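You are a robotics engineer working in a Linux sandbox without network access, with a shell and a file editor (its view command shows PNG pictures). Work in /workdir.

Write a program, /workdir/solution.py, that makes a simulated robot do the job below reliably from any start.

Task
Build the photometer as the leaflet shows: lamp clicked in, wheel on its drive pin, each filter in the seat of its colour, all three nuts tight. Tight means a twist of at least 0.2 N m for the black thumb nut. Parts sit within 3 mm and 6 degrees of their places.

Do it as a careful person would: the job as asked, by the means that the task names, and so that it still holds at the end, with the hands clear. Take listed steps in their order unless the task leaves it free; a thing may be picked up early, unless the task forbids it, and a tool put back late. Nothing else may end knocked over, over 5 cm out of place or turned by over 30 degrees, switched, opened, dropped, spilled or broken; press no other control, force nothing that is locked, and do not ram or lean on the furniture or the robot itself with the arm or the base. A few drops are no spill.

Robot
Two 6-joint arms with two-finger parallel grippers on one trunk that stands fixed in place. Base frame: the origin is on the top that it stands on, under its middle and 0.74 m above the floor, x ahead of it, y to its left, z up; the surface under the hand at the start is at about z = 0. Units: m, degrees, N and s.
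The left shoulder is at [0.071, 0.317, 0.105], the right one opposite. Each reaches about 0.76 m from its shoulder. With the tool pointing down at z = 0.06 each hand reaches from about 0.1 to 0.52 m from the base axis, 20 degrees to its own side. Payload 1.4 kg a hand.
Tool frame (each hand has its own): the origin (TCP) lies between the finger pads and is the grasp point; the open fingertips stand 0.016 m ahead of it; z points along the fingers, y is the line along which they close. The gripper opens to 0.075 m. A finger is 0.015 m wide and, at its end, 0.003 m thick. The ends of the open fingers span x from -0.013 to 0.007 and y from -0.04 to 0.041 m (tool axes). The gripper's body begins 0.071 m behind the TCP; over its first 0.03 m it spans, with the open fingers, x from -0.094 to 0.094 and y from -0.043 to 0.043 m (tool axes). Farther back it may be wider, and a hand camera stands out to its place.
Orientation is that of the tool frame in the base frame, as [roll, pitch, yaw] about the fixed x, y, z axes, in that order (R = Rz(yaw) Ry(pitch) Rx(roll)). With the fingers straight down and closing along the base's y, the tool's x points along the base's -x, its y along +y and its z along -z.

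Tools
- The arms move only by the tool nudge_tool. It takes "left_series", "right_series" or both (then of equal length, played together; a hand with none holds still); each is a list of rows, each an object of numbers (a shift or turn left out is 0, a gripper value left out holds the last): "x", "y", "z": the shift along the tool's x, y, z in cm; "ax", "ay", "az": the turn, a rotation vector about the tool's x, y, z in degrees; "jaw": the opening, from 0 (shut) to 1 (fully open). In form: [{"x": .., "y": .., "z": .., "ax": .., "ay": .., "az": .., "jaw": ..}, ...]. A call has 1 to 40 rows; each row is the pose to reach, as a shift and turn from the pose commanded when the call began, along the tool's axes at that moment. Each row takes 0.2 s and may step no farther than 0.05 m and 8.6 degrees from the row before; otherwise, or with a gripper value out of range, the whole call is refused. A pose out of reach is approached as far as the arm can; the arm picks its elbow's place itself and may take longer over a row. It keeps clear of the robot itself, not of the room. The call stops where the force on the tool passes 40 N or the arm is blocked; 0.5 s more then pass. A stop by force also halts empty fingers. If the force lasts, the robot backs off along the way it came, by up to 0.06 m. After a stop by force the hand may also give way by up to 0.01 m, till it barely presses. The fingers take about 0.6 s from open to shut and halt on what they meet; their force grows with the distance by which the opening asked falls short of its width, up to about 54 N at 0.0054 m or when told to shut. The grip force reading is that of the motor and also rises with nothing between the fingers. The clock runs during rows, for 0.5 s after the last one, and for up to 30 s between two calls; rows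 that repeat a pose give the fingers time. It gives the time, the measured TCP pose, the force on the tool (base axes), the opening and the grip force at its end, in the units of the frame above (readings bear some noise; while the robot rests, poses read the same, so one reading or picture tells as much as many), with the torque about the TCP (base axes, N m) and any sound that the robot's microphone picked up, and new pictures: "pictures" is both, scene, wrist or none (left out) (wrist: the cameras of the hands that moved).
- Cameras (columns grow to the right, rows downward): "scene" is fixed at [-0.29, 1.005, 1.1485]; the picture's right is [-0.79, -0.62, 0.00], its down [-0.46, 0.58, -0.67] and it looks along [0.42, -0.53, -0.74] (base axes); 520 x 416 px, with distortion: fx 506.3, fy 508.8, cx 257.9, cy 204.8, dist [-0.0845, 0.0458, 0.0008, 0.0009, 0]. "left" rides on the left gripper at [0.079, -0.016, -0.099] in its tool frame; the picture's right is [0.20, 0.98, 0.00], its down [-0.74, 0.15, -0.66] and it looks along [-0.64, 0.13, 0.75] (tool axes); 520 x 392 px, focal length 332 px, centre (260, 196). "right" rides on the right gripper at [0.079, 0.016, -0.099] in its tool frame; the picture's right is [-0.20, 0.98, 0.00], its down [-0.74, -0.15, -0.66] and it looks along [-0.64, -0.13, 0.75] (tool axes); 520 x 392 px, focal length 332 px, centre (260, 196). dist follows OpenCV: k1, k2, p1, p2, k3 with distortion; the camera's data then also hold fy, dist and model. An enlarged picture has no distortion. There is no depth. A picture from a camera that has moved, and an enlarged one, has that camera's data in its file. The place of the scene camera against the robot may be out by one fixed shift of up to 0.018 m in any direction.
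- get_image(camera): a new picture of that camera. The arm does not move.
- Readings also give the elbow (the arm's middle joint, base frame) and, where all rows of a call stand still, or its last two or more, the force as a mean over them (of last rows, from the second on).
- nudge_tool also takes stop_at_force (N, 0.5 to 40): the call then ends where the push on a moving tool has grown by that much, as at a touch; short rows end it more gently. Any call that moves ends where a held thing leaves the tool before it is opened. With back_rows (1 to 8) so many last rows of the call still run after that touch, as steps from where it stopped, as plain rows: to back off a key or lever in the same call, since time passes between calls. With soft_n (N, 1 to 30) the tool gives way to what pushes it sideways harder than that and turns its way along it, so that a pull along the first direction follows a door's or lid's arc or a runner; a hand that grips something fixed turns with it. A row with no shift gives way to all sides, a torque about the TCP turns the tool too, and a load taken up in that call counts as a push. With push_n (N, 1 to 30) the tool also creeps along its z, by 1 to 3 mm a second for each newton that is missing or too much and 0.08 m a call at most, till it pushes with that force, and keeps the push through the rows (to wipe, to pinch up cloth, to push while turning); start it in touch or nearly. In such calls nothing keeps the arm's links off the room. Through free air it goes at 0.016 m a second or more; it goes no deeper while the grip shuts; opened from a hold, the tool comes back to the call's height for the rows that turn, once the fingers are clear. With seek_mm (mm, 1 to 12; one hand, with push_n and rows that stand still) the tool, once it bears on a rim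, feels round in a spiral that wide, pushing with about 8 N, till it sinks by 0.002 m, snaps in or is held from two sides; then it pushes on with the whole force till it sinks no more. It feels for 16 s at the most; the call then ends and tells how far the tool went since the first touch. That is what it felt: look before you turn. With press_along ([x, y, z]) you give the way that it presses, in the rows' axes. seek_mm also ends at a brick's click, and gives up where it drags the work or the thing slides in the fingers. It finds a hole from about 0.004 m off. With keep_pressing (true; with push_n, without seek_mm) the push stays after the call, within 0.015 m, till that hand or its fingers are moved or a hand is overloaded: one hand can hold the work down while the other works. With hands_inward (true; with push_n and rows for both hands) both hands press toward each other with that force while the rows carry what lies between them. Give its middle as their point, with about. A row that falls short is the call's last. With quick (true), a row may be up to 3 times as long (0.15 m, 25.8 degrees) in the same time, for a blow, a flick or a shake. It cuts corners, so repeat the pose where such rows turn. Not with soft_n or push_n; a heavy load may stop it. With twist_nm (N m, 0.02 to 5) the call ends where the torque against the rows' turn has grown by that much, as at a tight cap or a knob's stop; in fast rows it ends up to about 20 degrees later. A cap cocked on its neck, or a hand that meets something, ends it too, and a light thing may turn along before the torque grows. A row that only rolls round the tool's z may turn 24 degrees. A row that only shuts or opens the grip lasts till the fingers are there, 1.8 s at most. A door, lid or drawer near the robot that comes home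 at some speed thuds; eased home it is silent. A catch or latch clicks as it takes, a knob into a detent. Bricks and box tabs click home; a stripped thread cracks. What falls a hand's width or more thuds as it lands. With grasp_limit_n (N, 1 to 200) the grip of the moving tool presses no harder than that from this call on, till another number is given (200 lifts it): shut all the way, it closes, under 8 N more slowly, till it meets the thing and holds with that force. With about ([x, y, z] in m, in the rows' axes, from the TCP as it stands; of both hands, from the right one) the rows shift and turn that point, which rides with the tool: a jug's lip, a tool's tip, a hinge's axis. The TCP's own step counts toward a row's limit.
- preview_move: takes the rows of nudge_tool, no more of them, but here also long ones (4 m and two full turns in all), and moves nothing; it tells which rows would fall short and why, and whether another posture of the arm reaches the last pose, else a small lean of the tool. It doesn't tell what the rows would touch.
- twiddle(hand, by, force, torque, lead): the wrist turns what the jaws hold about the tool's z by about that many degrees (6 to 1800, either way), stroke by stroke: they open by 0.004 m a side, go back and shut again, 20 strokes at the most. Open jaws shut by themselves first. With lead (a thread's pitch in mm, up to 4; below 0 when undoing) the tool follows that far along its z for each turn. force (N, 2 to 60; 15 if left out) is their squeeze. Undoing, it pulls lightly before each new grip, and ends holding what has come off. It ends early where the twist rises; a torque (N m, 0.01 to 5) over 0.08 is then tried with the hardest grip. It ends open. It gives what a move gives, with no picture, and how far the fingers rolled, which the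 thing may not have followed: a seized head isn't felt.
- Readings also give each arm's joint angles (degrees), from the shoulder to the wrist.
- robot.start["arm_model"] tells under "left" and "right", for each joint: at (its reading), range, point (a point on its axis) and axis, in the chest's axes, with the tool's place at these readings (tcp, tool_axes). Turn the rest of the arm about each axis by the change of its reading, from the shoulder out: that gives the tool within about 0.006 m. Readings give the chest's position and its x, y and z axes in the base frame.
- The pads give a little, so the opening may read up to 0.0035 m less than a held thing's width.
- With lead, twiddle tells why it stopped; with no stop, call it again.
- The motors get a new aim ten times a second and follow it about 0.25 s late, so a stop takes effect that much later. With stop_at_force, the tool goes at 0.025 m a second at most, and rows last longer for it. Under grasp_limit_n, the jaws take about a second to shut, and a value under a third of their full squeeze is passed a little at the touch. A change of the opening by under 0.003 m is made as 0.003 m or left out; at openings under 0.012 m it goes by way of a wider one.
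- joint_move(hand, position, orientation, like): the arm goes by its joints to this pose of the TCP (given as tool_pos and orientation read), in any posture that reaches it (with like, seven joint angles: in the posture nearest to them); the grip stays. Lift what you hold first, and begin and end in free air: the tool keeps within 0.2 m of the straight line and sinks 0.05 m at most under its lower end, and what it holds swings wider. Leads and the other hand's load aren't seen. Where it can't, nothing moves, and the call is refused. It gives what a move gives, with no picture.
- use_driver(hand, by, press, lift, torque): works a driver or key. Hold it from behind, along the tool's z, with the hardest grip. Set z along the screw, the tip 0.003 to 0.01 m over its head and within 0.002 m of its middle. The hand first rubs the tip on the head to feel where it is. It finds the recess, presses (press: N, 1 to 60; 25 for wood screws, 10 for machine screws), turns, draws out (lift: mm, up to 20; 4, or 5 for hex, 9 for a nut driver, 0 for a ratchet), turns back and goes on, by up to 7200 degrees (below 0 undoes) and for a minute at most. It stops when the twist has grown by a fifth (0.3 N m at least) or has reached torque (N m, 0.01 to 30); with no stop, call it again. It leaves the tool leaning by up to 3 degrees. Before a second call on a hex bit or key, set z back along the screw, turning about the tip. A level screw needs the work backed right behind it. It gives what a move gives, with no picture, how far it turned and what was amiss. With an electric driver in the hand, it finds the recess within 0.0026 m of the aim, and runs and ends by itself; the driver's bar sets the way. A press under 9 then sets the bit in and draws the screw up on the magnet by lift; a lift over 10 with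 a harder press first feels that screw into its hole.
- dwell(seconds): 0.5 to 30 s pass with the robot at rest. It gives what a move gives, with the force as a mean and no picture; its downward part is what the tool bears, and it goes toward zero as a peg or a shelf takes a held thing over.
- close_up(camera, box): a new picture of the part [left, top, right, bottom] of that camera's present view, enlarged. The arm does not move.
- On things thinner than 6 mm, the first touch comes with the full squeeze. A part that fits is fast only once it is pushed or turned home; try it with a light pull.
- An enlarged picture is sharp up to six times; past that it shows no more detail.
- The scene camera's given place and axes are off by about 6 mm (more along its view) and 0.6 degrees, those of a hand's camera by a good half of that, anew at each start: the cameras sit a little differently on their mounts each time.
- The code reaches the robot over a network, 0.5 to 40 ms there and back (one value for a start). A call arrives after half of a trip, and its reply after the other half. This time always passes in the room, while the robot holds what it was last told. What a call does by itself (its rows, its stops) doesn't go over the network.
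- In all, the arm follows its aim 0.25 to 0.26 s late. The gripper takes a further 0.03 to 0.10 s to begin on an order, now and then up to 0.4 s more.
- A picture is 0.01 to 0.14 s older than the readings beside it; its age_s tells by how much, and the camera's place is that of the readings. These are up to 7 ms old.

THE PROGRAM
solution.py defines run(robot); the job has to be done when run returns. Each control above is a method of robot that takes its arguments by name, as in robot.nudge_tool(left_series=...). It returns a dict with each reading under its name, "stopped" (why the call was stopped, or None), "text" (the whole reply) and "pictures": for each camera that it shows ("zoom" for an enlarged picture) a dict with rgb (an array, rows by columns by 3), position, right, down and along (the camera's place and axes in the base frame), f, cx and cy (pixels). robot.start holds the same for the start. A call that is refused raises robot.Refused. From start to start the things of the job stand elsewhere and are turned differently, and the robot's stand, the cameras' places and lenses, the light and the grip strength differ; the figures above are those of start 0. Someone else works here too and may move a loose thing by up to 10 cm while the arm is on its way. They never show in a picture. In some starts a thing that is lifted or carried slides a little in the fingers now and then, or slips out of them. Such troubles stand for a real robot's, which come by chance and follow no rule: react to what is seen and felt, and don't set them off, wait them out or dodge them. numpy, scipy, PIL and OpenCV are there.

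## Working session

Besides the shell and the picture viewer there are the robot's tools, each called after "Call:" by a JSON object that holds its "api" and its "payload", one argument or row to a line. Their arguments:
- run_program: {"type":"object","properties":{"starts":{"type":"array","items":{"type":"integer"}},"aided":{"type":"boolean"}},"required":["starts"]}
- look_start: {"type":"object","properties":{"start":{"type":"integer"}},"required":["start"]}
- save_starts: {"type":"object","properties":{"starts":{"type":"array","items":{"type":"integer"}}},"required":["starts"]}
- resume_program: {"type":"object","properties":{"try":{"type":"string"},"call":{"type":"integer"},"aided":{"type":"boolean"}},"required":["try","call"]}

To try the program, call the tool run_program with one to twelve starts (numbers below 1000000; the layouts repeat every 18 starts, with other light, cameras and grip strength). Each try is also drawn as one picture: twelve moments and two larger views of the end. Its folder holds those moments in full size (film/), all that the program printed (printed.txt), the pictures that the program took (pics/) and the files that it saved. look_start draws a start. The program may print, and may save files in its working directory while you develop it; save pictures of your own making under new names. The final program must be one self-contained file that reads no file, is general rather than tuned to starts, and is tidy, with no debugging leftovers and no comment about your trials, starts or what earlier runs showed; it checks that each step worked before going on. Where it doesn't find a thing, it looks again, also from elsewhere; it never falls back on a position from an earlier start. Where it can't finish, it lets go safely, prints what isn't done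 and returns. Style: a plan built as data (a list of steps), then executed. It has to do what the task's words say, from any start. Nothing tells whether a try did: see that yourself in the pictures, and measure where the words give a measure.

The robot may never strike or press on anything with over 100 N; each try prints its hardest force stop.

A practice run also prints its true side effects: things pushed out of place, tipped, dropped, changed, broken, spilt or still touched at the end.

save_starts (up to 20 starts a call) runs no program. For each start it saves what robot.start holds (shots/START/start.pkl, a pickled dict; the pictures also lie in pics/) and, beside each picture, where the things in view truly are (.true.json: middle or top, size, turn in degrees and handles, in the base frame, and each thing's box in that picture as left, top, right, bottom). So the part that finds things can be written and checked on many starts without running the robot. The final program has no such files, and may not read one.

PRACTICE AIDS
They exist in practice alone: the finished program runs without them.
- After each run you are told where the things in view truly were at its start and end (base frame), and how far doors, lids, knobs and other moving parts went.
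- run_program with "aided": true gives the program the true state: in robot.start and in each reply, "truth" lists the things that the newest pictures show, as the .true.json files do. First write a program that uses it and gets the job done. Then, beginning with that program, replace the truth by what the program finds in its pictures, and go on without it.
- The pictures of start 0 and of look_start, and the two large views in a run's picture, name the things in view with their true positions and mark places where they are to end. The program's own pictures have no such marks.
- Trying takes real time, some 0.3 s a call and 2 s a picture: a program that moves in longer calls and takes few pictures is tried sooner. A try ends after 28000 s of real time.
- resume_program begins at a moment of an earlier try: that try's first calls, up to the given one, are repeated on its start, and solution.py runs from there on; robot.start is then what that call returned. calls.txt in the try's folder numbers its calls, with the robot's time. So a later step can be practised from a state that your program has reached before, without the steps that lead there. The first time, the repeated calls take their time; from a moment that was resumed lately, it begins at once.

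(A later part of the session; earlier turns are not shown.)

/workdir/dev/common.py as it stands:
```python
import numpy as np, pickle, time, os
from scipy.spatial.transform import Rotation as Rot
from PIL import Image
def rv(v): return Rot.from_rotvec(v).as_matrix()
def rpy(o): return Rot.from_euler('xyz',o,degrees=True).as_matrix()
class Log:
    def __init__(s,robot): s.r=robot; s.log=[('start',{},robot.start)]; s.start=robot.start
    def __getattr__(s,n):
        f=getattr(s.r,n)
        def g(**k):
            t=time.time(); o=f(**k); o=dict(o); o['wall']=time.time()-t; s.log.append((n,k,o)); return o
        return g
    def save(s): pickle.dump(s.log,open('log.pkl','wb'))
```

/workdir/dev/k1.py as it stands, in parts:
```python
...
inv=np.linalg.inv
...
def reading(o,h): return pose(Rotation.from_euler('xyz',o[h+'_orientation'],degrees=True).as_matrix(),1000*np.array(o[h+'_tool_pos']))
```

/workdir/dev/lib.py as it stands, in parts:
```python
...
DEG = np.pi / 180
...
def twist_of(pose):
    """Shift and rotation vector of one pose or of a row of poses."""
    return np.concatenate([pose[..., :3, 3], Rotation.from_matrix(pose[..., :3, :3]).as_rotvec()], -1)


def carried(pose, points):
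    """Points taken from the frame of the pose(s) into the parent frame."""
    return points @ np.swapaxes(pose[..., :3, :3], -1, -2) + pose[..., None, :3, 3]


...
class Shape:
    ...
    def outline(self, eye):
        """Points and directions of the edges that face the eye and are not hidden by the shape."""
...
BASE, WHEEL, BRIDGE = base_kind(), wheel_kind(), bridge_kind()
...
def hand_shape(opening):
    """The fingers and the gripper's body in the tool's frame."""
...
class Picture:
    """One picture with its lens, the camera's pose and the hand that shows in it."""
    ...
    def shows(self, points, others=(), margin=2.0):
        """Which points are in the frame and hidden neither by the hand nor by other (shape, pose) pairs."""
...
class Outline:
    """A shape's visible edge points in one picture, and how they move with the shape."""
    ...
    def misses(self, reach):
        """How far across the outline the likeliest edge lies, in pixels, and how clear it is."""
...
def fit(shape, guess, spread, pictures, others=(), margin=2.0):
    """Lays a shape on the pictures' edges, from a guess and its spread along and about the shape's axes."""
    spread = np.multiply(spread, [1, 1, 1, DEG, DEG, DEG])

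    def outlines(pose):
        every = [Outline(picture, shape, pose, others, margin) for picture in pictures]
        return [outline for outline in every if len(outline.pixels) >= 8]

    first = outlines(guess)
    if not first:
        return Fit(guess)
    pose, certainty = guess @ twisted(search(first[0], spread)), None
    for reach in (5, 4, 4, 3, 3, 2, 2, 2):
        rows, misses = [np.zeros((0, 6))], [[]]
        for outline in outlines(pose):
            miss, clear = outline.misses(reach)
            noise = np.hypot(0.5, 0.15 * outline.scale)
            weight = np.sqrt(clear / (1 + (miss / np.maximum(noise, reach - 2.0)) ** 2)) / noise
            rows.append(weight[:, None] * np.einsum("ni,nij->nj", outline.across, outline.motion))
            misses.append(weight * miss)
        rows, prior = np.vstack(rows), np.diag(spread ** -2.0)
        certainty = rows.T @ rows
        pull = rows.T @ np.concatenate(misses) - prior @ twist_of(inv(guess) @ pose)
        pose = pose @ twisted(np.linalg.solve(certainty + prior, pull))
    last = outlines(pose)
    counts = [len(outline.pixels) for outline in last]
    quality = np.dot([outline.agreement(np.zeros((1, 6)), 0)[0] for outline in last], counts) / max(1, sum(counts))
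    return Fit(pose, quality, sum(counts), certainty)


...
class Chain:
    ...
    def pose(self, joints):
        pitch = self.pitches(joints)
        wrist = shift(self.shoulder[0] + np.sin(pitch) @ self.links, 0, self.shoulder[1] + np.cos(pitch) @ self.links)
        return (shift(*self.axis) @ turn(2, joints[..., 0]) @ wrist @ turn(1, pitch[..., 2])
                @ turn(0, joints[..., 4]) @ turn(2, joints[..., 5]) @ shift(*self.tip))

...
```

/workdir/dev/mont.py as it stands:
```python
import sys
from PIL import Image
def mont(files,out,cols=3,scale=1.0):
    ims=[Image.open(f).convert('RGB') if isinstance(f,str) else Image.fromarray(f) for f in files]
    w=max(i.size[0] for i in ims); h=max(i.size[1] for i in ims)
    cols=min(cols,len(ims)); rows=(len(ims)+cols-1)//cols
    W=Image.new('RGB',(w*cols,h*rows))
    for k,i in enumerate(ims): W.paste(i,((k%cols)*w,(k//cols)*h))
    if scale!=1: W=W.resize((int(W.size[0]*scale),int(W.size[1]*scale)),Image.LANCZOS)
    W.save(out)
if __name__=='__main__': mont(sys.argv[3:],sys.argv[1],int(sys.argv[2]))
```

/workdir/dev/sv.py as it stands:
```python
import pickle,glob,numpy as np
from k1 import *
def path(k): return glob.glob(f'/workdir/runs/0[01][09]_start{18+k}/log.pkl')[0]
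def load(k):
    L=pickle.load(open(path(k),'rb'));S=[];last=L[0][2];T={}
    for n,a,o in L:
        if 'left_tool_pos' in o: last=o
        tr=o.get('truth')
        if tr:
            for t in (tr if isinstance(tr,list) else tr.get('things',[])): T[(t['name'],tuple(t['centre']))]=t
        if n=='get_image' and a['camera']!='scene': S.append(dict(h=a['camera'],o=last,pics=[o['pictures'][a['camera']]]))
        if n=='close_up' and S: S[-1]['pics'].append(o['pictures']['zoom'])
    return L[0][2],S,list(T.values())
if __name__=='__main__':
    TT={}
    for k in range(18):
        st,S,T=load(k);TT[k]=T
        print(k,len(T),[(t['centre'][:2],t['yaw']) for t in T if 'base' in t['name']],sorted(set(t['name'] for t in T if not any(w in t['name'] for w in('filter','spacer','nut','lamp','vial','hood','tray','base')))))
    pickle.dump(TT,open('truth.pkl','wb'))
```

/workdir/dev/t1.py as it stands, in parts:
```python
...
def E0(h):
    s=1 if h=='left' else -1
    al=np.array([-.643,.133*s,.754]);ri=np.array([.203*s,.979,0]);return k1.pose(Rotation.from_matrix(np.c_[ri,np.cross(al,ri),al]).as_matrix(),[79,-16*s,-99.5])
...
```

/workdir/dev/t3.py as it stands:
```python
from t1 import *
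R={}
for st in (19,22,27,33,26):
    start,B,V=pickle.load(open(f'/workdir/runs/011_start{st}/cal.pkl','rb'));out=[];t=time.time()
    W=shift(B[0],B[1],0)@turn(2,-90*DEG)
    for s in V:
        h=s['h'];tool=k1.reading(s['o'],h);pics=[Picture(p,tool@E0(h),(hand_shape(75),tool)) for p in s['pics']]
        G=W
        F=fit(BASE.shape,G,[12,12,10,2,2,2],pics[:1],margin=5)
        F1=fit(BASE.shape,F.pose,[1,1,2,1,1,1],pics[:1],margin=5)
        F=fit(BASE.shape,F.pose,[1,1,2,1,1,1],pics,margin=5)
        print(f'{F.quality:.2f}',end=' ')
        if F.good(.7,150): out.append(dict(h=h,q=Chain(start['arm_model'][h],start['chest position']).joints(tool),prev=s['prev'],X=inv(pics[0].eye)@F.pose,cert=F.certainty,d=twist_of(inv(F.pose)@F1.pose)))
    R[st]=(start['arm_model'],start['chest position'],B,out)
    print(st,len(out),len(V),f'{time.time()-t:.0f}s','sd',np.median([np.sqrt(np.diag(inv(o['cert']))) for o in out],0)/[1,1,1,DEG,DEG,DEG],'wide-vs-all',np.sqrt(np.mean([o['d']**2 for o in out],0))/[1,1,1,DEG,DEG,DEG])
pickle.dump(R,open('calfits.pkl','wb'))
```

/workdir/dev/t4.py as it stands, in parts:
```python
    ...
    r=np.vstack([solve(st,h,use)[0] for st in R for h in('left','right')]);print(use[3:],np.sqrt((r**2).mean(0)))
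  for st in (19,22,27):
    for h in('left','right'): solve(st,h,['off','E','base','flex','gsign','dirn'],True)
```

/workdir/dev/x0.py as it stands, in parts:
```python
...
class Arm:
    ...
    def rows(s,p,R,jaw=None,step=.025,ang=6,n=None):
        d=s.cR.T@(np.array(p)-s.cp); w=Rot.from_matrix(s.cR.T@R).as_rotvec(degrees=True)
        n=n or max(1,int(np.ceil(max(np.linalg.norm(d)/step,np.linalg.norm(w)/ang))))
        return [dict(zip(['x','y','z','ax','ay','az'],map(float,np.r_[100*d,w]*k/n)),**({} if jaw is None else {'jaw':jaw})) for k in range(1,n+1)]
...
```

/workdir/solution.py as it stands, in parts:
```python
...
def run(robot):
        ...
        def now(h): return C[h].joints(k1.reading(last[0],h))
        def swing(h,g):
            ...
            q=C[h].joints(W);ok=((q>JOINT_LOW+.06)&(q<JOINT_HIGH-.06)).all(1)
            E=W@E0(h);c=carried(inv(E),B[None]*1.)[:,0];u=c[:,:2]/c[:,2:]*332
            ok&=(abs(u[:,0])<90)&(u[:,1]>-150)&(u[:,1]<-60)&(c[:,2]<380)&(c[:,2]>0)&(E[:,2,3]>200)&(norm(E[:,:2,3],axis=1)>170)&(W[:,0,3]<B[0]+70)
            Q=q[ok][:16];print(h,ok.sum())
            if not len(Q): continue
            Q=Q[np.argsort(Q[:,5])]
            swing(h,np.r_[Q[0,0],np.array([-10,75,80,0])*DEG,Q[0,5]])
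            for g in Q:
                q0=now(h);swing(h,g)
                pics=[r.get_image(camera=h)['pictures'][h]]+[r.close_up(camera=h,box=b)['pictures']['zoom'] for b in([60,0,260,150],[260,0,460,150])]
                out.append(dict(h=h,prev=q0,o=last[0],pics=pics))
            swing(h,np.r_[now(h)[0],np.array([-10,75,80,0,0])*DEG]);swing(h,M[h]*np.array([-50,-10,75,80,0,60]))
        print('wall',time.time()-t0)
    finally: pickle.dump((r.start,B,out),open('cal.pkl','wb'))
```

View /workdir/v/a.png

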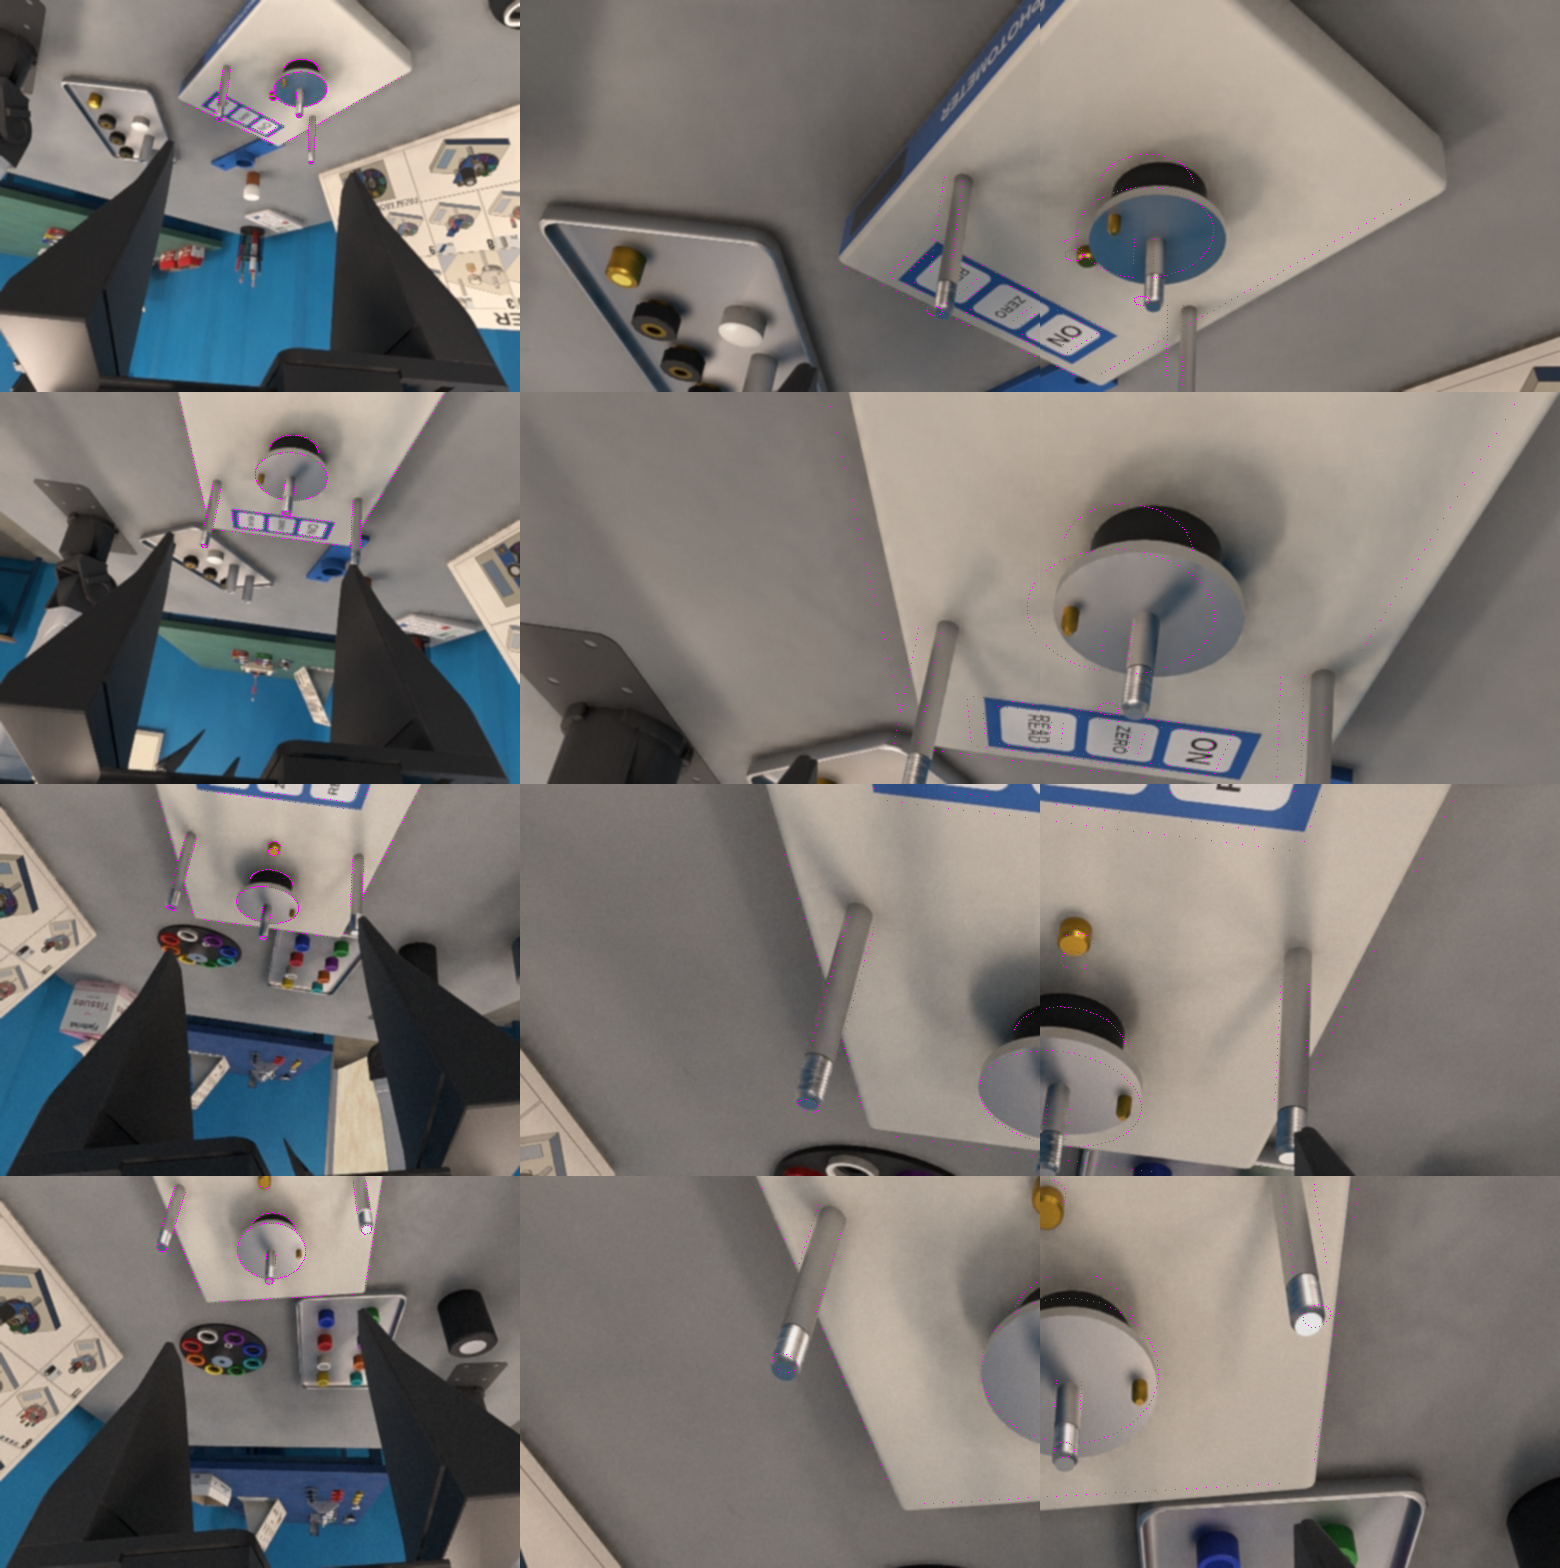

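```bash
cd /workdir/dev; python3 - <<'E'
from t1 import *
start,B,V=pickle.load(open(f'/workdir/runs/011_start19/cal.pkl','rb'))
cam=lambda p:k1.pose(Rotation.from_matrix(np.c_[p['right'],p['down'],p['along']]).as_matrix(),1000*np.array(p['position']))
for s in V[2:12]+V[18:20]:
    tool=k1.reading(s['o'],s['h'])
    print([twist_of(inv(tool@E0(s['h']))@cam(p))/[1,1,1,DEG,DEG,DEG] for p in s['pics']])
print(V[4]['pics'][1].keys(),V[4]['o']['text'])
E
```

```text
[array([-0.93, -0.95,  0.18, -0.53, -0.27,  0.04]), array([-1.  , -0.96,  1.78, -0.98, -0.53, -0.02]), array([-1.24, -0.96,  2.82, -1.33, -0.7 , -0.1 ])]
[array([-0.69, -0.58, -1.4 ,  0.08, -0.02,  0.44]), array([-0.03, -0.58, -1.78,  0.14,  0.08,  0.7 ]), array([ 0.33, -0.6 , -2.  ,  0.17,  0.13,  0.86])]
[array([-1.15, -0.1 , -1.51,  0.15, -0.31,  0.05]), array([-1.15, -0.42, -2.17,  0.29, -0.53, -0.  ]), array([-1.14, -0.3 , -2.44,  0.37, -0.71, -0.01])]
[array([-1.43,  0.11, -1.05,  0.2 ,  0.02,  0.35]), array([-1.14,  0.08, -1.34,  0.31,  0.06,  0.49]), array([-0.81,  0.06, -1.76,  0.43,  0.11,  0.62])]
[array([-1.22, -0.7 , -0.5 , -0.2 , -0.25, -0.13]), array([-1.15, -0.61, -0.08, -0.34, -0.4 , -0.27]), array([-1.17, -0.62,  0.17, -0.41, -0.51, -0.37])]
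[array([-0.94, -0.37, -0.6 , -0.11,  0.14,  0.4 ]), array([-0.88, -0.24, -0.27, -0.14,  0.27,  0.6 ]), array([-0.65, -0.17, -0.07, -0.23,  0.39,  0.77])]
[array([-1.34,  0.06, -1.7 ,  0.29, -0.05,  0.1 ]), array([-1.01, -0.26, -2.62,  0.59, -0.1 ,  0.13]), array([-0.84, -0.15, -2.99,  0.81, -0.13,  0.16])]
[array([-1.03,  0.17,  0.15, -0.38, -0.21,  0.24]), array([-0.65, -0.21,  1.04, -0.62, -0.35,  0.33]), array([-0.3 , -0.25,  1.69, -0.85, -0.45,  0.4 ])]
[array([-2.35, -0.02, -0.23,  0.06, -0.45, -0.07]), array([-2.54, -0.31, -0.45,  0.06, -0.82, -0.23]), array([-3.01, -0.66, -0.43,  0.06, -1.03, -0.32])]
[array([-1.31,  0.3 ,  0.07,  0.03, -0.13,  0.33]), array([-1.16,  0.53,  0.19,  0.02, -0.22,  0.55]), array([-1.  ,  0.55, -0.07,  0.03, -0.23,  0.69])]
[array([-0.42, -0.65, -0.05, -0.33, -0.11,  0.1 ]), array([-0.34, -0.99,  0.41, -0.61, -0.15,  0.19]), array([-0.19, -1.17,  0.71, -0.81, -0.16,  0.23])]
[array([ 0.66,  0.18, -1.21,  0.38, -0.42,  0.32]), array([ 1.53,  0.28, -2.41,  0.69, -0.73,  0.61]), array([ 2.32,  0.25, -3.03,  0.92, -0.94,  0.81])]
dict_keys(['position', 'right', 'down', 'along', 'f', 'cx', 'cy', 'age_s', 'rgb']) time_s: 21.9
left_tool_pos: [0.2133, 0.0356, 0.2519]
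left_orientation: [178.9, 31.0, 112.7]
left_wrist_force: [0.7, -2.4, 3.0]
left_ft_torque: [-0.04, -0.04, 0.05]
left_opening: 0.0749
left_grasp_force: 0.1
left_joint angles: [59.3, -5.6, 0.0, 82.8, 72.0, 87.0, -6.9]
left_elbow: [0.0571, 0.3051, 0.368]
right_tool_pos: [0.2744, -0.4975, 0.3122]
right_orientation: [149.7, 16.9, 66.5]
right_wrist_force: [0.5, -0.3, 1.3]
right_ft_torque: [0.02, 0.09, 0.02]
right_opening: 0.0749
right_grasp_force: 0.0
right_joint angles: [-50.1, -9.6, 0.0, 74.5, 80.8, 90.0, 58.9]
right_elbow: [0.0449, -0.282, 0.365]
left joints allow a turn about the tool's z of: [110.0, -130.0]
chest position: [0.0001, 0.0, 0.105]
chest axes: [[1.0, 0.0, 0.0], [0.0, 1.0, 0.0], [0.0, 0.0, 1.0]]
```

```bash
cd /workdir
python3 - <<'E'
s=open('solution.py').read()
s=s.replace("q0=now(h);swing(h,g)\n","""q0=now(h);swing(h,g);trace=[now(h)]
                for _ in range(6):
                    last[0]=r.dwell(seconds=.5);trace.append(now(h))
                    if abs(trace[-1]-trace[-2]).max()<.02*DEG: break
""").replace("prev=q0,","prev=q0,goal=g,trace=np.array(trace),")
open('solution.py','w').write(s)
E
```

```text
(no output)
```

Call:
{"api": "run_program", "payload": {
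  "starts": [19,27,33],
  "aided": true
}}

```text
start 19: the program ran to its end; ended at 183 s after 237 calls; force stops 0; side effects: none; picture: runs/012_start19/film.png
truly, at the start (base frame, m): white lamp diffuser middle [0.241, -0.338, 0.011], turned -57.0 degrees; filter wheel middle [0.438, 0.147, 0.01], turned -33.0 degrees; red colour filter middle [0.289, 0.119, 0.012], turned -91.0 degrees; orange colour filter middle [0.238, 0.17, 0.012], turned -91.0 degrees; yellow colour filter middle [0.291, 0.219, 0.012], turned -91.0 degrees; green colour filter middle [0.236, 0.07, 0.012], turned -91.0 degrees; teal colour filter middle [0.239, 0.22, 0.012], turned -91.0 degrees; blue colour filter middle [0.287, 0.069, 0.012], turned -91.0 degrees; purple colour filter middle [0.237, 0.12, 0.012], turned -91.0 degrees; white colour filter middle [0.29, 0.169, 0.012], turned -91.0 degrees; spacer tube middle [0.269, -0.38, 0.028], turned -57.0 degrees; spacer tube middle [0.296, -0.422, 0.028], turned -57.0 degrees; blue vial bridge middle [0.421, -0.309, 0.012], turned -7.0 degrees; brown standard vial middle [0.486, -0.372, 0.027], turned -98.0 degrees; black sensor hood middle [0.136, 0.068, 0.031], turned -43.0 degrees; brass lamp plug middle [0.171, -0.324, 0.012], turned -57.0 degrees
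truly, at the end (base frame, m): white lamp diffuser middle [0.241, -0.338, 0.011], turned -57.0 degrees; filter wheel middle [0.438, 0.147, 0.01], turned -33.0 degrees; red colour filter middle [0.289, 0.119, 0.012], turned -91.0 degrees; orange colour filter middle [0.238, 0.17, 0.012], turned -91.0 degrees; yellow colour filter middle [0.291, 0.219, 0.012], turned -91.0 degrees; green colour filter middle [0.236, 0.07, 0.012], turned -91.0 degrees; teal colour filter middle [0.239, 0.22, 0.012], turned -91.0 degrees; blue colour filter middle [0.287, 0.069, 0.012], turned -91.0 degrees; purple colour filter middle [0.237, 0.12, 0.012], turned -91.0 degrees; white colour filter middle [0.29, 0.169, 0.012], turned -91.0 degrees; spacer tube middle [0.269, -0.38, 0.028], turned -57.0 degrees; spacer tube middle [0.296, -0.422, 0.028], turned -57.0 degrees; blue vial bridge middle [0.421, -0.309, 0.012], turned -7.0 degrees; brown standard vial middle [0.486, -0.372, 0.027], turned -98.0 degrees; black sensor hood middle [0.136, 0.068, 0.031], turned -43.0 degrees; brass lamp plug middle [0.171, -0.324, 0.012], turned -57.0 degrees
left 246
right 349
wall 240.76712799072266

start 27: the program ran to its end; ended at 184 s after 245 calls; force stops 0; side effects: none; picture: runs/012_start27/film.png
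truly, at the start (base frame, m): white lamp diffuser middle [0.302, -0.354, 0.011], turned -89.0 degrees; filter wheel middle [0.447, 0.248, 0.01], turned 90.0 degrees; red colour filter middle [0.273, 0.134, 0.012], turned -92.0 degrees; orange colour filter middle [0.223, 0.185, 0.012], turned -92.0 degrees; green colour filter middle [0.22, 0.085, 0.012], turned -92.0 degrees; blue colour filter middle [0.272, 0.084, 0.012], turned -92.0 degrees; purple colour filter middle [0.221, 0.135, 0.012], turned -92.0 degrees; white colour filter middle [0.275, 0.184, 0.012], turned -92.0 degrees; spacer tube middle [0.303, -0.404, 0.028], turned -89.0 degrees; spacer tube middle [0.304, -0.454, 0.028], turned -89.0 degrees; blue vial bridge middle [0.494, -0.376, 0.012], turned 125.0 degrees; black sensor hood middle [0.278, 0.366, 0.031], turned -164.0 degrees; brass lamp plug middle [0.249, -0.305, 0.012], turned -89.0 degrees; black thumb nut middle [0.25, -0.355, 0.012], turned -89.0 degrees; black thumb nut middle [0.251, -0.405, 0.012], turned -89.0 degrees; black thumb nut middle [0.252, -0.455, 0.012], turned -89.0 degrees
truly, at the end (base frame, m): white lamp diffuser middle [0.302, -0.354, 0.011], turned -89.0 degrees; filter wheel middle [0.447, 0.248, 0.01], turned 90.0 degrees; red colour filter middle [0.273, 0.134, 0.012], turned -92.0 degrees; yellow colour filter middle [0.276, 0.234, 0.012], turned -92.0 degrees; green colour filter middle [0.22, 0.085, 0.012], turned -92.0 degrees; teal colour filter middle [0.224, 0.235, 0.012], turned -92.0 degrees; blue colour filter middle [0.272, 0.084, 0.012], turned -92.0 degrees; white colour filter middle [0.275, 0.184, 0.012], turned -92.0 degrees; spacer tube middle [0.303, -0.404, 0.028], turned -89.0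 degrees; spacer tube middle [0.304, -0.454, 0.028], turned -89.0 degrees; blue vial bridge middle [0.494, -0.376, 0.012], turned 125.0 degrees; black sensor hood middle [0.278, 0.366, 0.031], turned -164.0 degrees; brass lamp plug middle [0.249, -0.305, 0.012], turned -89.0 degrees; black thumb nut middle [0.25, -0.355, 0.012], turned -89.0 degrees; black thumb nut middle [0.251, -0.405, 0.012], turned -89.0 degrees; black thumb nut middle [0.252, -0.455, 0.012], turned -89.0 degrees
left 233
right 352
wall 233.9912190437317

start 33: the program ran to its end; ended at 176 s after 234 calls; force stops 0; side effects: none; picture: runs/012_start33/film.png
truly, at the start (base frame, m): white lamp diffuser middle [0.324, -0.262, 0.011], turned -81.0 degrees; filter wheel middle [0.517, 0.367, 0.01], turned -78.0 degrees; red colour filter middle [0.319, 0.262, 0.012], turned -91.0 degrees; orange colour filter middle [0.268, 0.313, 0.012], turned -91.0 degrees; yellow colour filter middle [0.321, 0.362, 0.012], turned -91.0 degrees; green colour filter middle [0.265, 0.213, 0.012], turned -91.0 degrees; teal colour filter middle [0.269, 0.363, 0.012], turned -91.0 degrees; blue colour filter middle [0.317, 0.212, 0.012], turned -91.0 degrees; purple colour filter middle [0.267, 0.263, 0.012], turned -91.0 degrees; white colour filter middle [0.32, 0.312, 0.012], turned -91.0 degrees; spacer tube middle [0.332, -0.311, 0.028], turned -81.0 degrees; spacer tube middle [0.34, -0.361, 0.028], turned -81.0 degrees; blue vial bridge middle [0.484, -0.319, 0.012], turned 32.0 degrees; brown standard vial middle [0.183, -0.247, 0.027], turned -12.0 degrees; brass lamp plug middle [0.264, -0.221, 0.012], turned -81.0 degrees; black thumb nut middle [0.272, -0.27, 0.012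], turned -81.0 degrees
truly, at the end (base frame, m): white lamp diffuser middle [0.324, -0.262, 0.011], turned -81.0 degrees; filter wheel middle [0.517, 0.367, 0.01], turned -78.0 degrees; orange colour filter middle [0.268, 0.313, 0.012], turned -91.0 degrees; teal colour filter middle [0.269, 0.363, 0.012], turned -91.0 degrees; purple colour filter middle [0.267, 0.263, 0.012], turned -91.0 degrees; spacer tube middle [0.332, -0.311, 0.028], turned -81.0 degrees; spacer tube middle [0.34, -0.361, 0.028], turned -81.0 degrees; blue vial bridge middle [0.484, -0.319, 0.012], turned 32.0 degrees; brown standard vial middle [0.183, -0.247, 0.027], turned -12.0 degrees; black sensor hood middle [0.51, 0.056, 0.031], turned 56.0 degrees; brass lamp plug middle [0.264, -0.221, 0.012], turned -81.0 degrees; black thumb nut middle [0.272, -0.27, 0.012], turned -81.0 degrees; black thumb nut middle [0.28, -0.32, 0.012], turned -81.0 degrees; black thumb nut middle [0.288, -0.369, 0.012], turned -81.0 degrees; steel parts tray middle [0.293, 0.287, 0.006], turned -91.0 degrees; steel parts tray middle [0.302, -0.291, 0.006], turned -81.0 degrees
left 337
right 346
wall 227.66849994659424
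```

```bash
cd /workdir/dev; sed -i 's/011_start/012_start/; s/(19,22,27,33,26)/(19,27,33)/' t3.py; sed -i 's/(19,22,27)/(19,27,33)/' t4.py; python3 t3.py; python3 t4.py;  python3 - <<'E'
from t1 import *
start,B,V=pickle.load(open(f'/workdir/runs/012_start19/cal.pkl','rb'))
for s in V[2:6]: print((s['goal']-s['prev'])/DEG);print((s['trace']-s['goal'])/DEG)
E
```

```text
0.78 0.86 0.87 0.90 0.83 0.84 0.85 0.88 0.83 0.87 0.86 0.86 0.85 0.86 0.78 0.85 0.91 0.87 0.82 0.78 0.87 0.79 0.83 0.84 0.86 0.87 0.89 0.87 0.80 0.87 0.85 0.83 19 32 32 11s sd [0.07 0.06 0.07 0.04 0.03 0.03] wide-vs-all [0.43 0.32 0.49 0.24 0.14 0.08]
0.80 0.84 0.86 0.86 0.85 0.82 0.85 0.82 0.89 0.83 0.84 0.89 0.86 0.83 0.90 0.87 0.87 0.83 0.80 0.81 0.83 0.85 0.81 0.77 0.85 0.84 0.81 0.81 0.82 0.84 0.86 0.79 27 32 32 10s sd [0.08 0.06 0.08 0.04 0.03 0.03] wide-vs-all [0.52 0.31 0.55 0.19 0.1  0.08]
0.89 0.83 0.84 0.86 0.85 0.82 0.85 0.80 0.81 0.83 0.86 0.88 0.85 0.84 0.87 0.89 0.89 0.86 0.89 0.90 0.84 0.84 0.82 0.84 0.86 0.86 0.86 0.87 0.84 0.83 0.84 0.81 33 32 32 10s sd [0.07 0.06 0.07 0.04 0.03 0.03] wide-vs-all [0.56 0.41 0.67 0.25 0.14 0.08]
[] [0.87 0.9  1.07 0.32 0.25 0.19]
['mount'] [0.71 0.58 0.68 0.27 0.19 0.17]
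['flex'] [0.86 0.82 0.97 0.31 0.24 0.18]
['gsign'] [0.83 0.89 1.   0.31 0.23 0.18]
['dirn'] [0.79 0.82 0.99 0.32 0.24 0.19]
['gain'] [0.86 0.83 0.98 0.29 0.23 0.18]
['link'] [0.87 0.82 1.02 0.32 0.25 0.19]
['flex', 'dirn'] [0.76 0.79 0.92 0.31 0.22 0.18]
['flex', 'gsign'] [0.85 0.8  0.94 0.31 0.23 0.18]
['flex', 'gsign', 'dirn'] [0.77 0.76 0.9  0.3  0.22 0.18]
19 left 16 {'off': [0.19, 0.91, 1.78, 2.17, -0.59, -3.04], 'E': [-3.57, -1.14, -5.09, -0.15, 0.43, 0.44], 'base': [-3.6, -3.26, 0.61], 'flex': [0.0, -0.0, -0.37, 0.41, 0.35, 0.05], 'gsign': [0.0, 0.1, 0.2, 0.24, -0.07, 0.01], 'dirn': [-0.06, 0.02, 0.08, 0.04, -0.04, 0.15]}
19 right 16 {'off': [-0.56, -1.33, 3.05, 0.65, -2.66, 0.44], 'E': [-0.2, 1.6, 1.15, -0.14, -0.34, -0.26], 'base': [-8.92, 5.4, -0.04], 'flex': [-0.0, 0.04, -0.23, 0.37, -1.52, -0.06], 'gsign': [0.0, 0.44, 0.34, 0.05, 0.01, 0.07], 'dirn': [-0.05, 0.0, 0.08, 0.07, -0.1, -0.15]}
27 left 16 {'off': [0.55, -0.22, 2.97, 2.55, 0.39, 0.87], 'E': [-3.16, 0.58, -1.43, -0.05, -0.19, 0.01], 'base': [-9.84, -1.8, 0.62], 'flex': [-0.0, 0.03, -0.33, 0.18, -0.45, 0.25], 'gsign': [0.0, -0.03, 0.33, 0.28, 0.03, -0.04], 'dirn': [-0.0, -0.08, -0.03, -0.04, 0.06, -0.2]}
27 right 16 {'off': [0.19, -0.72, 1.38, -3.74, -0.26, 3.96], 'E': [3.18, -2.6, -2.14, -0.5, -0.07, -0.07], 'base': [16.68, 5.02, 0.41], 'flex': [-0.0, 0.02, -0.22, 0.28, 0.01, -0.03], 'gsign': [-0.0, 0.29, 0.15, -0.39, -0.01, 0.17], 'dirn': [-0.07, -0.03, -0.04, -0.05, -0.1, -0.1]}
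33 left 16 {'off': [-0.62, 0.05, -0.27, -2.17, -1.9, 1.92], 'E': [1.45, 2.36, -5.81, -0.07, 0.14, 0.14], 'base': [12.22, 1.28, -0.22], 'flex': [0.0, 0.04, 0.06, 0.01, 0.38, -0.04], 'gsign': [0.0, 0.01, -0.03, -0.39, 0.03, -0.22], 'dirn': [-0.0, -0.03, 0.03, -0.02, -0.02, 0.05]}
33 right 16 {'off': [0.18, -0.05, -0.78, -2.3, -0.94, -4.53], 'E': [1.84, 0.69, -6.28, -0.03, -0.07, -0.32], 'base': [8.96, 0.41, 0.75], 'flex': [0.0, -0.01, 0.26, -0.17, -0.5, 0.07], 'gsign': [-0.0, -0.01, -0.09, -0.26, 0.07, 0.15], 'dirn': [0.01, -0.01, 0.04, -0.11, -0.01, -0.01]}
[  4.84 -32.    50.94 -29.95  -3.97   1.35]
[[ 0.42 -0.19 -0.76  3.87  1.48  0.2 ]
 [ 0.45 -0.45 -0.1   1.19  1.33  0.3 ]
 [ 0.45 -0.45 -0.08  1.17  1.33  0.3 ]
 [ 0.47 -0.47 -0.07  1.17  1.34  0.31]]
[-15.97  30.08 -33.05  12.01 -15.49  13.13]
[[-0.05 -0.93  1.66 -2.33  0.57 -0.78]
 [-0.07 -0.85  1.5  -1.61 -0.35  0.01]
 [-0.09 -0.79  1.39 -1.47 -0.42  0.08]
 [-0.09 -0.76  1.35 -1.46 -0.41  0.09]
 [-0.09 -0.75  1.32 -1.43 -0.41  0.09]
 [-0.09 -0.73  1.29 -1.42 -0.41  0.08]
 [-0.09 -0.73  1.29 -1.42 -0.41  0.08]]
[  6.85 -27.3   11.21   4.42  19.08  12.51]
[[-0.39  1.23 -1.48  0.28 -2.17 -1.27]
 [-0.34  1.15 -1.4   0.41 -1.08 -0.62]
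 [-0.33  1.13 -1.39  0.41 -1.08 -0.61]]
[-15.38  30.15 -24.2   13.41 -16.32  10.09]
[[-0.47 -1.38  2.32 -1.66  1.54 -0.41]
 [-0.5  -1.43  2.41 -1.37  0.88  0.02]
 [-0.5  -1.42  2.37 -1.34  0.88  0.02]
 [-0.51 -1.4   2.34 -1.33  0.88  0.02]
 [-0.51 -1.4   2.34 -1.33  0.88  0.02]]
```

```bash
cd /workdir/dev
cat > t6.py <<'E'
from t1 import *
import lib
R=pickle.load(open('calfits.pkl','rb'))
def label(p):
    x,y,z=p
    if abs(z-32.2)<.01:
        if abs(x-60)<.01 or abs(x-100)<.01: return f'lab x{x:.0f}'
        if abs(abs(y)-55)<.01: return f'lab y{y:.0f}'
        if min(abs(x-64.8),abs(x-95.44))<.05: return f'key x{x:.0f}'
        return f'key y{y:.0f}'
    if abs(z-31.6)<.01: return f'edge x{x:.0f}' if abs(x)>109 else f'edge y{y:.0f}'
    if abs(z-56)<.01 and abs(np.hypot(x+30,y)-28)<.1: return 'platter'
    if abs(z-32)<.01: return 'hub' if x<0 else 'studfoot'
    if abs(z-38)<.01 and abs(y)<6: return 'studtop'
    return ('top ' if z in(88,100) else 'wall ')+('spindle' if abs(y)<10 else 'post')
acc={}
for st in R:
    start,B,V=pickle.load(open(f'/workdir/runs/012_start{st}/cal.pkl','rb'))
    for s,o in zip(V,R[st][3]):
        h=s['h'];tool=k1.reading(s['o'],h)
        for k,p in enumerate(s['pics']):
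            pic=Picture(p,tool@E0(h),(hand_shape(75),tool));pose=pic.eye@o['X'];eye=(inv(pose)@pic.eye)[:3,3]
            P,T=BASE.shape.outline(eye);m=pic.shows(carried(pose,P),(),5);P=P[m]
            if len(P)<8: continue
            O=Outline(pic,BASE.shape,pose,(),5);miss,clear=O.misses(3)
            g=np.einsum('ni,nij->nj',O.across,O.motion)[:,:3]
            for p_,g_,mi,cl,sc in zip(P,g,miss,clear,O.scale):
                if cl<.5: continue
                L=label(p_)
                if L.split()[0] in('lab','key','edge'): n=np.eye(3)[0 if ' x' in L else 1]
                else:
                    c=min([(-30,0),(18,0),(18,66),(18,-66)],key=lambda c:norm(p_[:2]-c)) if L not in('platter','hub') else (-30,0);n=np.r_[p_[:2]-c,0];n/=norm(n)
                    if 'wall' not in L: L+=' near' if n@(eye-p_)>0 else ' far'
                acc.setdefault(L,[[],[]])[k>0].append(mi/sc*np.sign(g_@n))
for L in sorted(acc): print(f'{L:18}',*[f'{np.median(a):6.2f} +-{np.subtract(*np.percentile(a,[84,16]))/2:.2f} ({len(a)})' for a in acc[L] if a])
E
python3 t6.py
```

```text
edge x-110           0.51 +-0.41 (1530)   0.45 +-0.39 (1047)
edge x110           -1.10 +-0.46 (1422)  -1.07 +-0.44 (529)
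edge y-85            0.72 +-0.57 (1029)   0.26 +-0.40 (543)
edge y85            -0.65 +-0.50 (3733)  -0.39 +-0.36 (2510)
hub near            -0.27 +-0.23 (3802)  -0.11 +-0.17 (3691)
key x65             -0.05 +-0.17 (1035)  -0.01 +-0.10 (844)
key x95              0.08 +-0.19 (823)   0.06 +-0.11 (561)
key y-14            -0.19 +-0.14 (317)  -0.08 +-0.07 (246)
key y-20             0.05 +-0.11 (314)  -0.02 +-0.08 (248)
key y-48            -0.23 +-0.19 (257)  -0.19 +-0.12 (199)
key y14              0.11 +-0.13 (326)  -0.00 +-0.12 (256)
key y20             -0.10 +-0.14 (318)  -0.02 +-0.10 (253)
key y48              0.25 +-0.28 (343)   0.13 +-0.23 (237)
lab x100            -0.03 +-0.30 (1429)  -0.01 +-0.10 (912)
lab x60              0.21 +-0.18 (1918)   0.12 +-0.12 (1599)
lab y-55             0.08 +-0.17 (448)  -0.04 +-0.11 (341)
lab y55              0.05 +-0.26 (629)   0.18 +-0.21 (395)
platter far          0.05 +-0.22 (4387)   0.13 +-0.18 (3655)
platter near        -0.02 +-0.21 (4175)   0.02 +-0.10 (3977)
studfoot near       -0.31 +-0.16 (717)  -0.08 +-0.11 (714)
studtop far         -0.13 +-0.30 (813)   0.06 +-0.23 (776)
studtop near        -0.34 +-0.78 (714)  -0.07 +-0.16 (679)
top post far        -0.16 +-0.69 (1581)  -0.05 +-0.33 (800)
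top post near        0.37 +-0.79 (1558)   0.05 +-0.34 (788)
top spindle far     -0.26 +-0.35 (819)  -0.01 +-0.18 (581)
top spindle near     0.64 +-0.81 (817)  -0.08 +-0.21 (580)
wall post           -0.01 +-0.36 (6636)  -0.01 +-0.18 (5005)
wall spindle        -0.03 +-0.65 (1432)   0.02 +-0.14 (1237)
```

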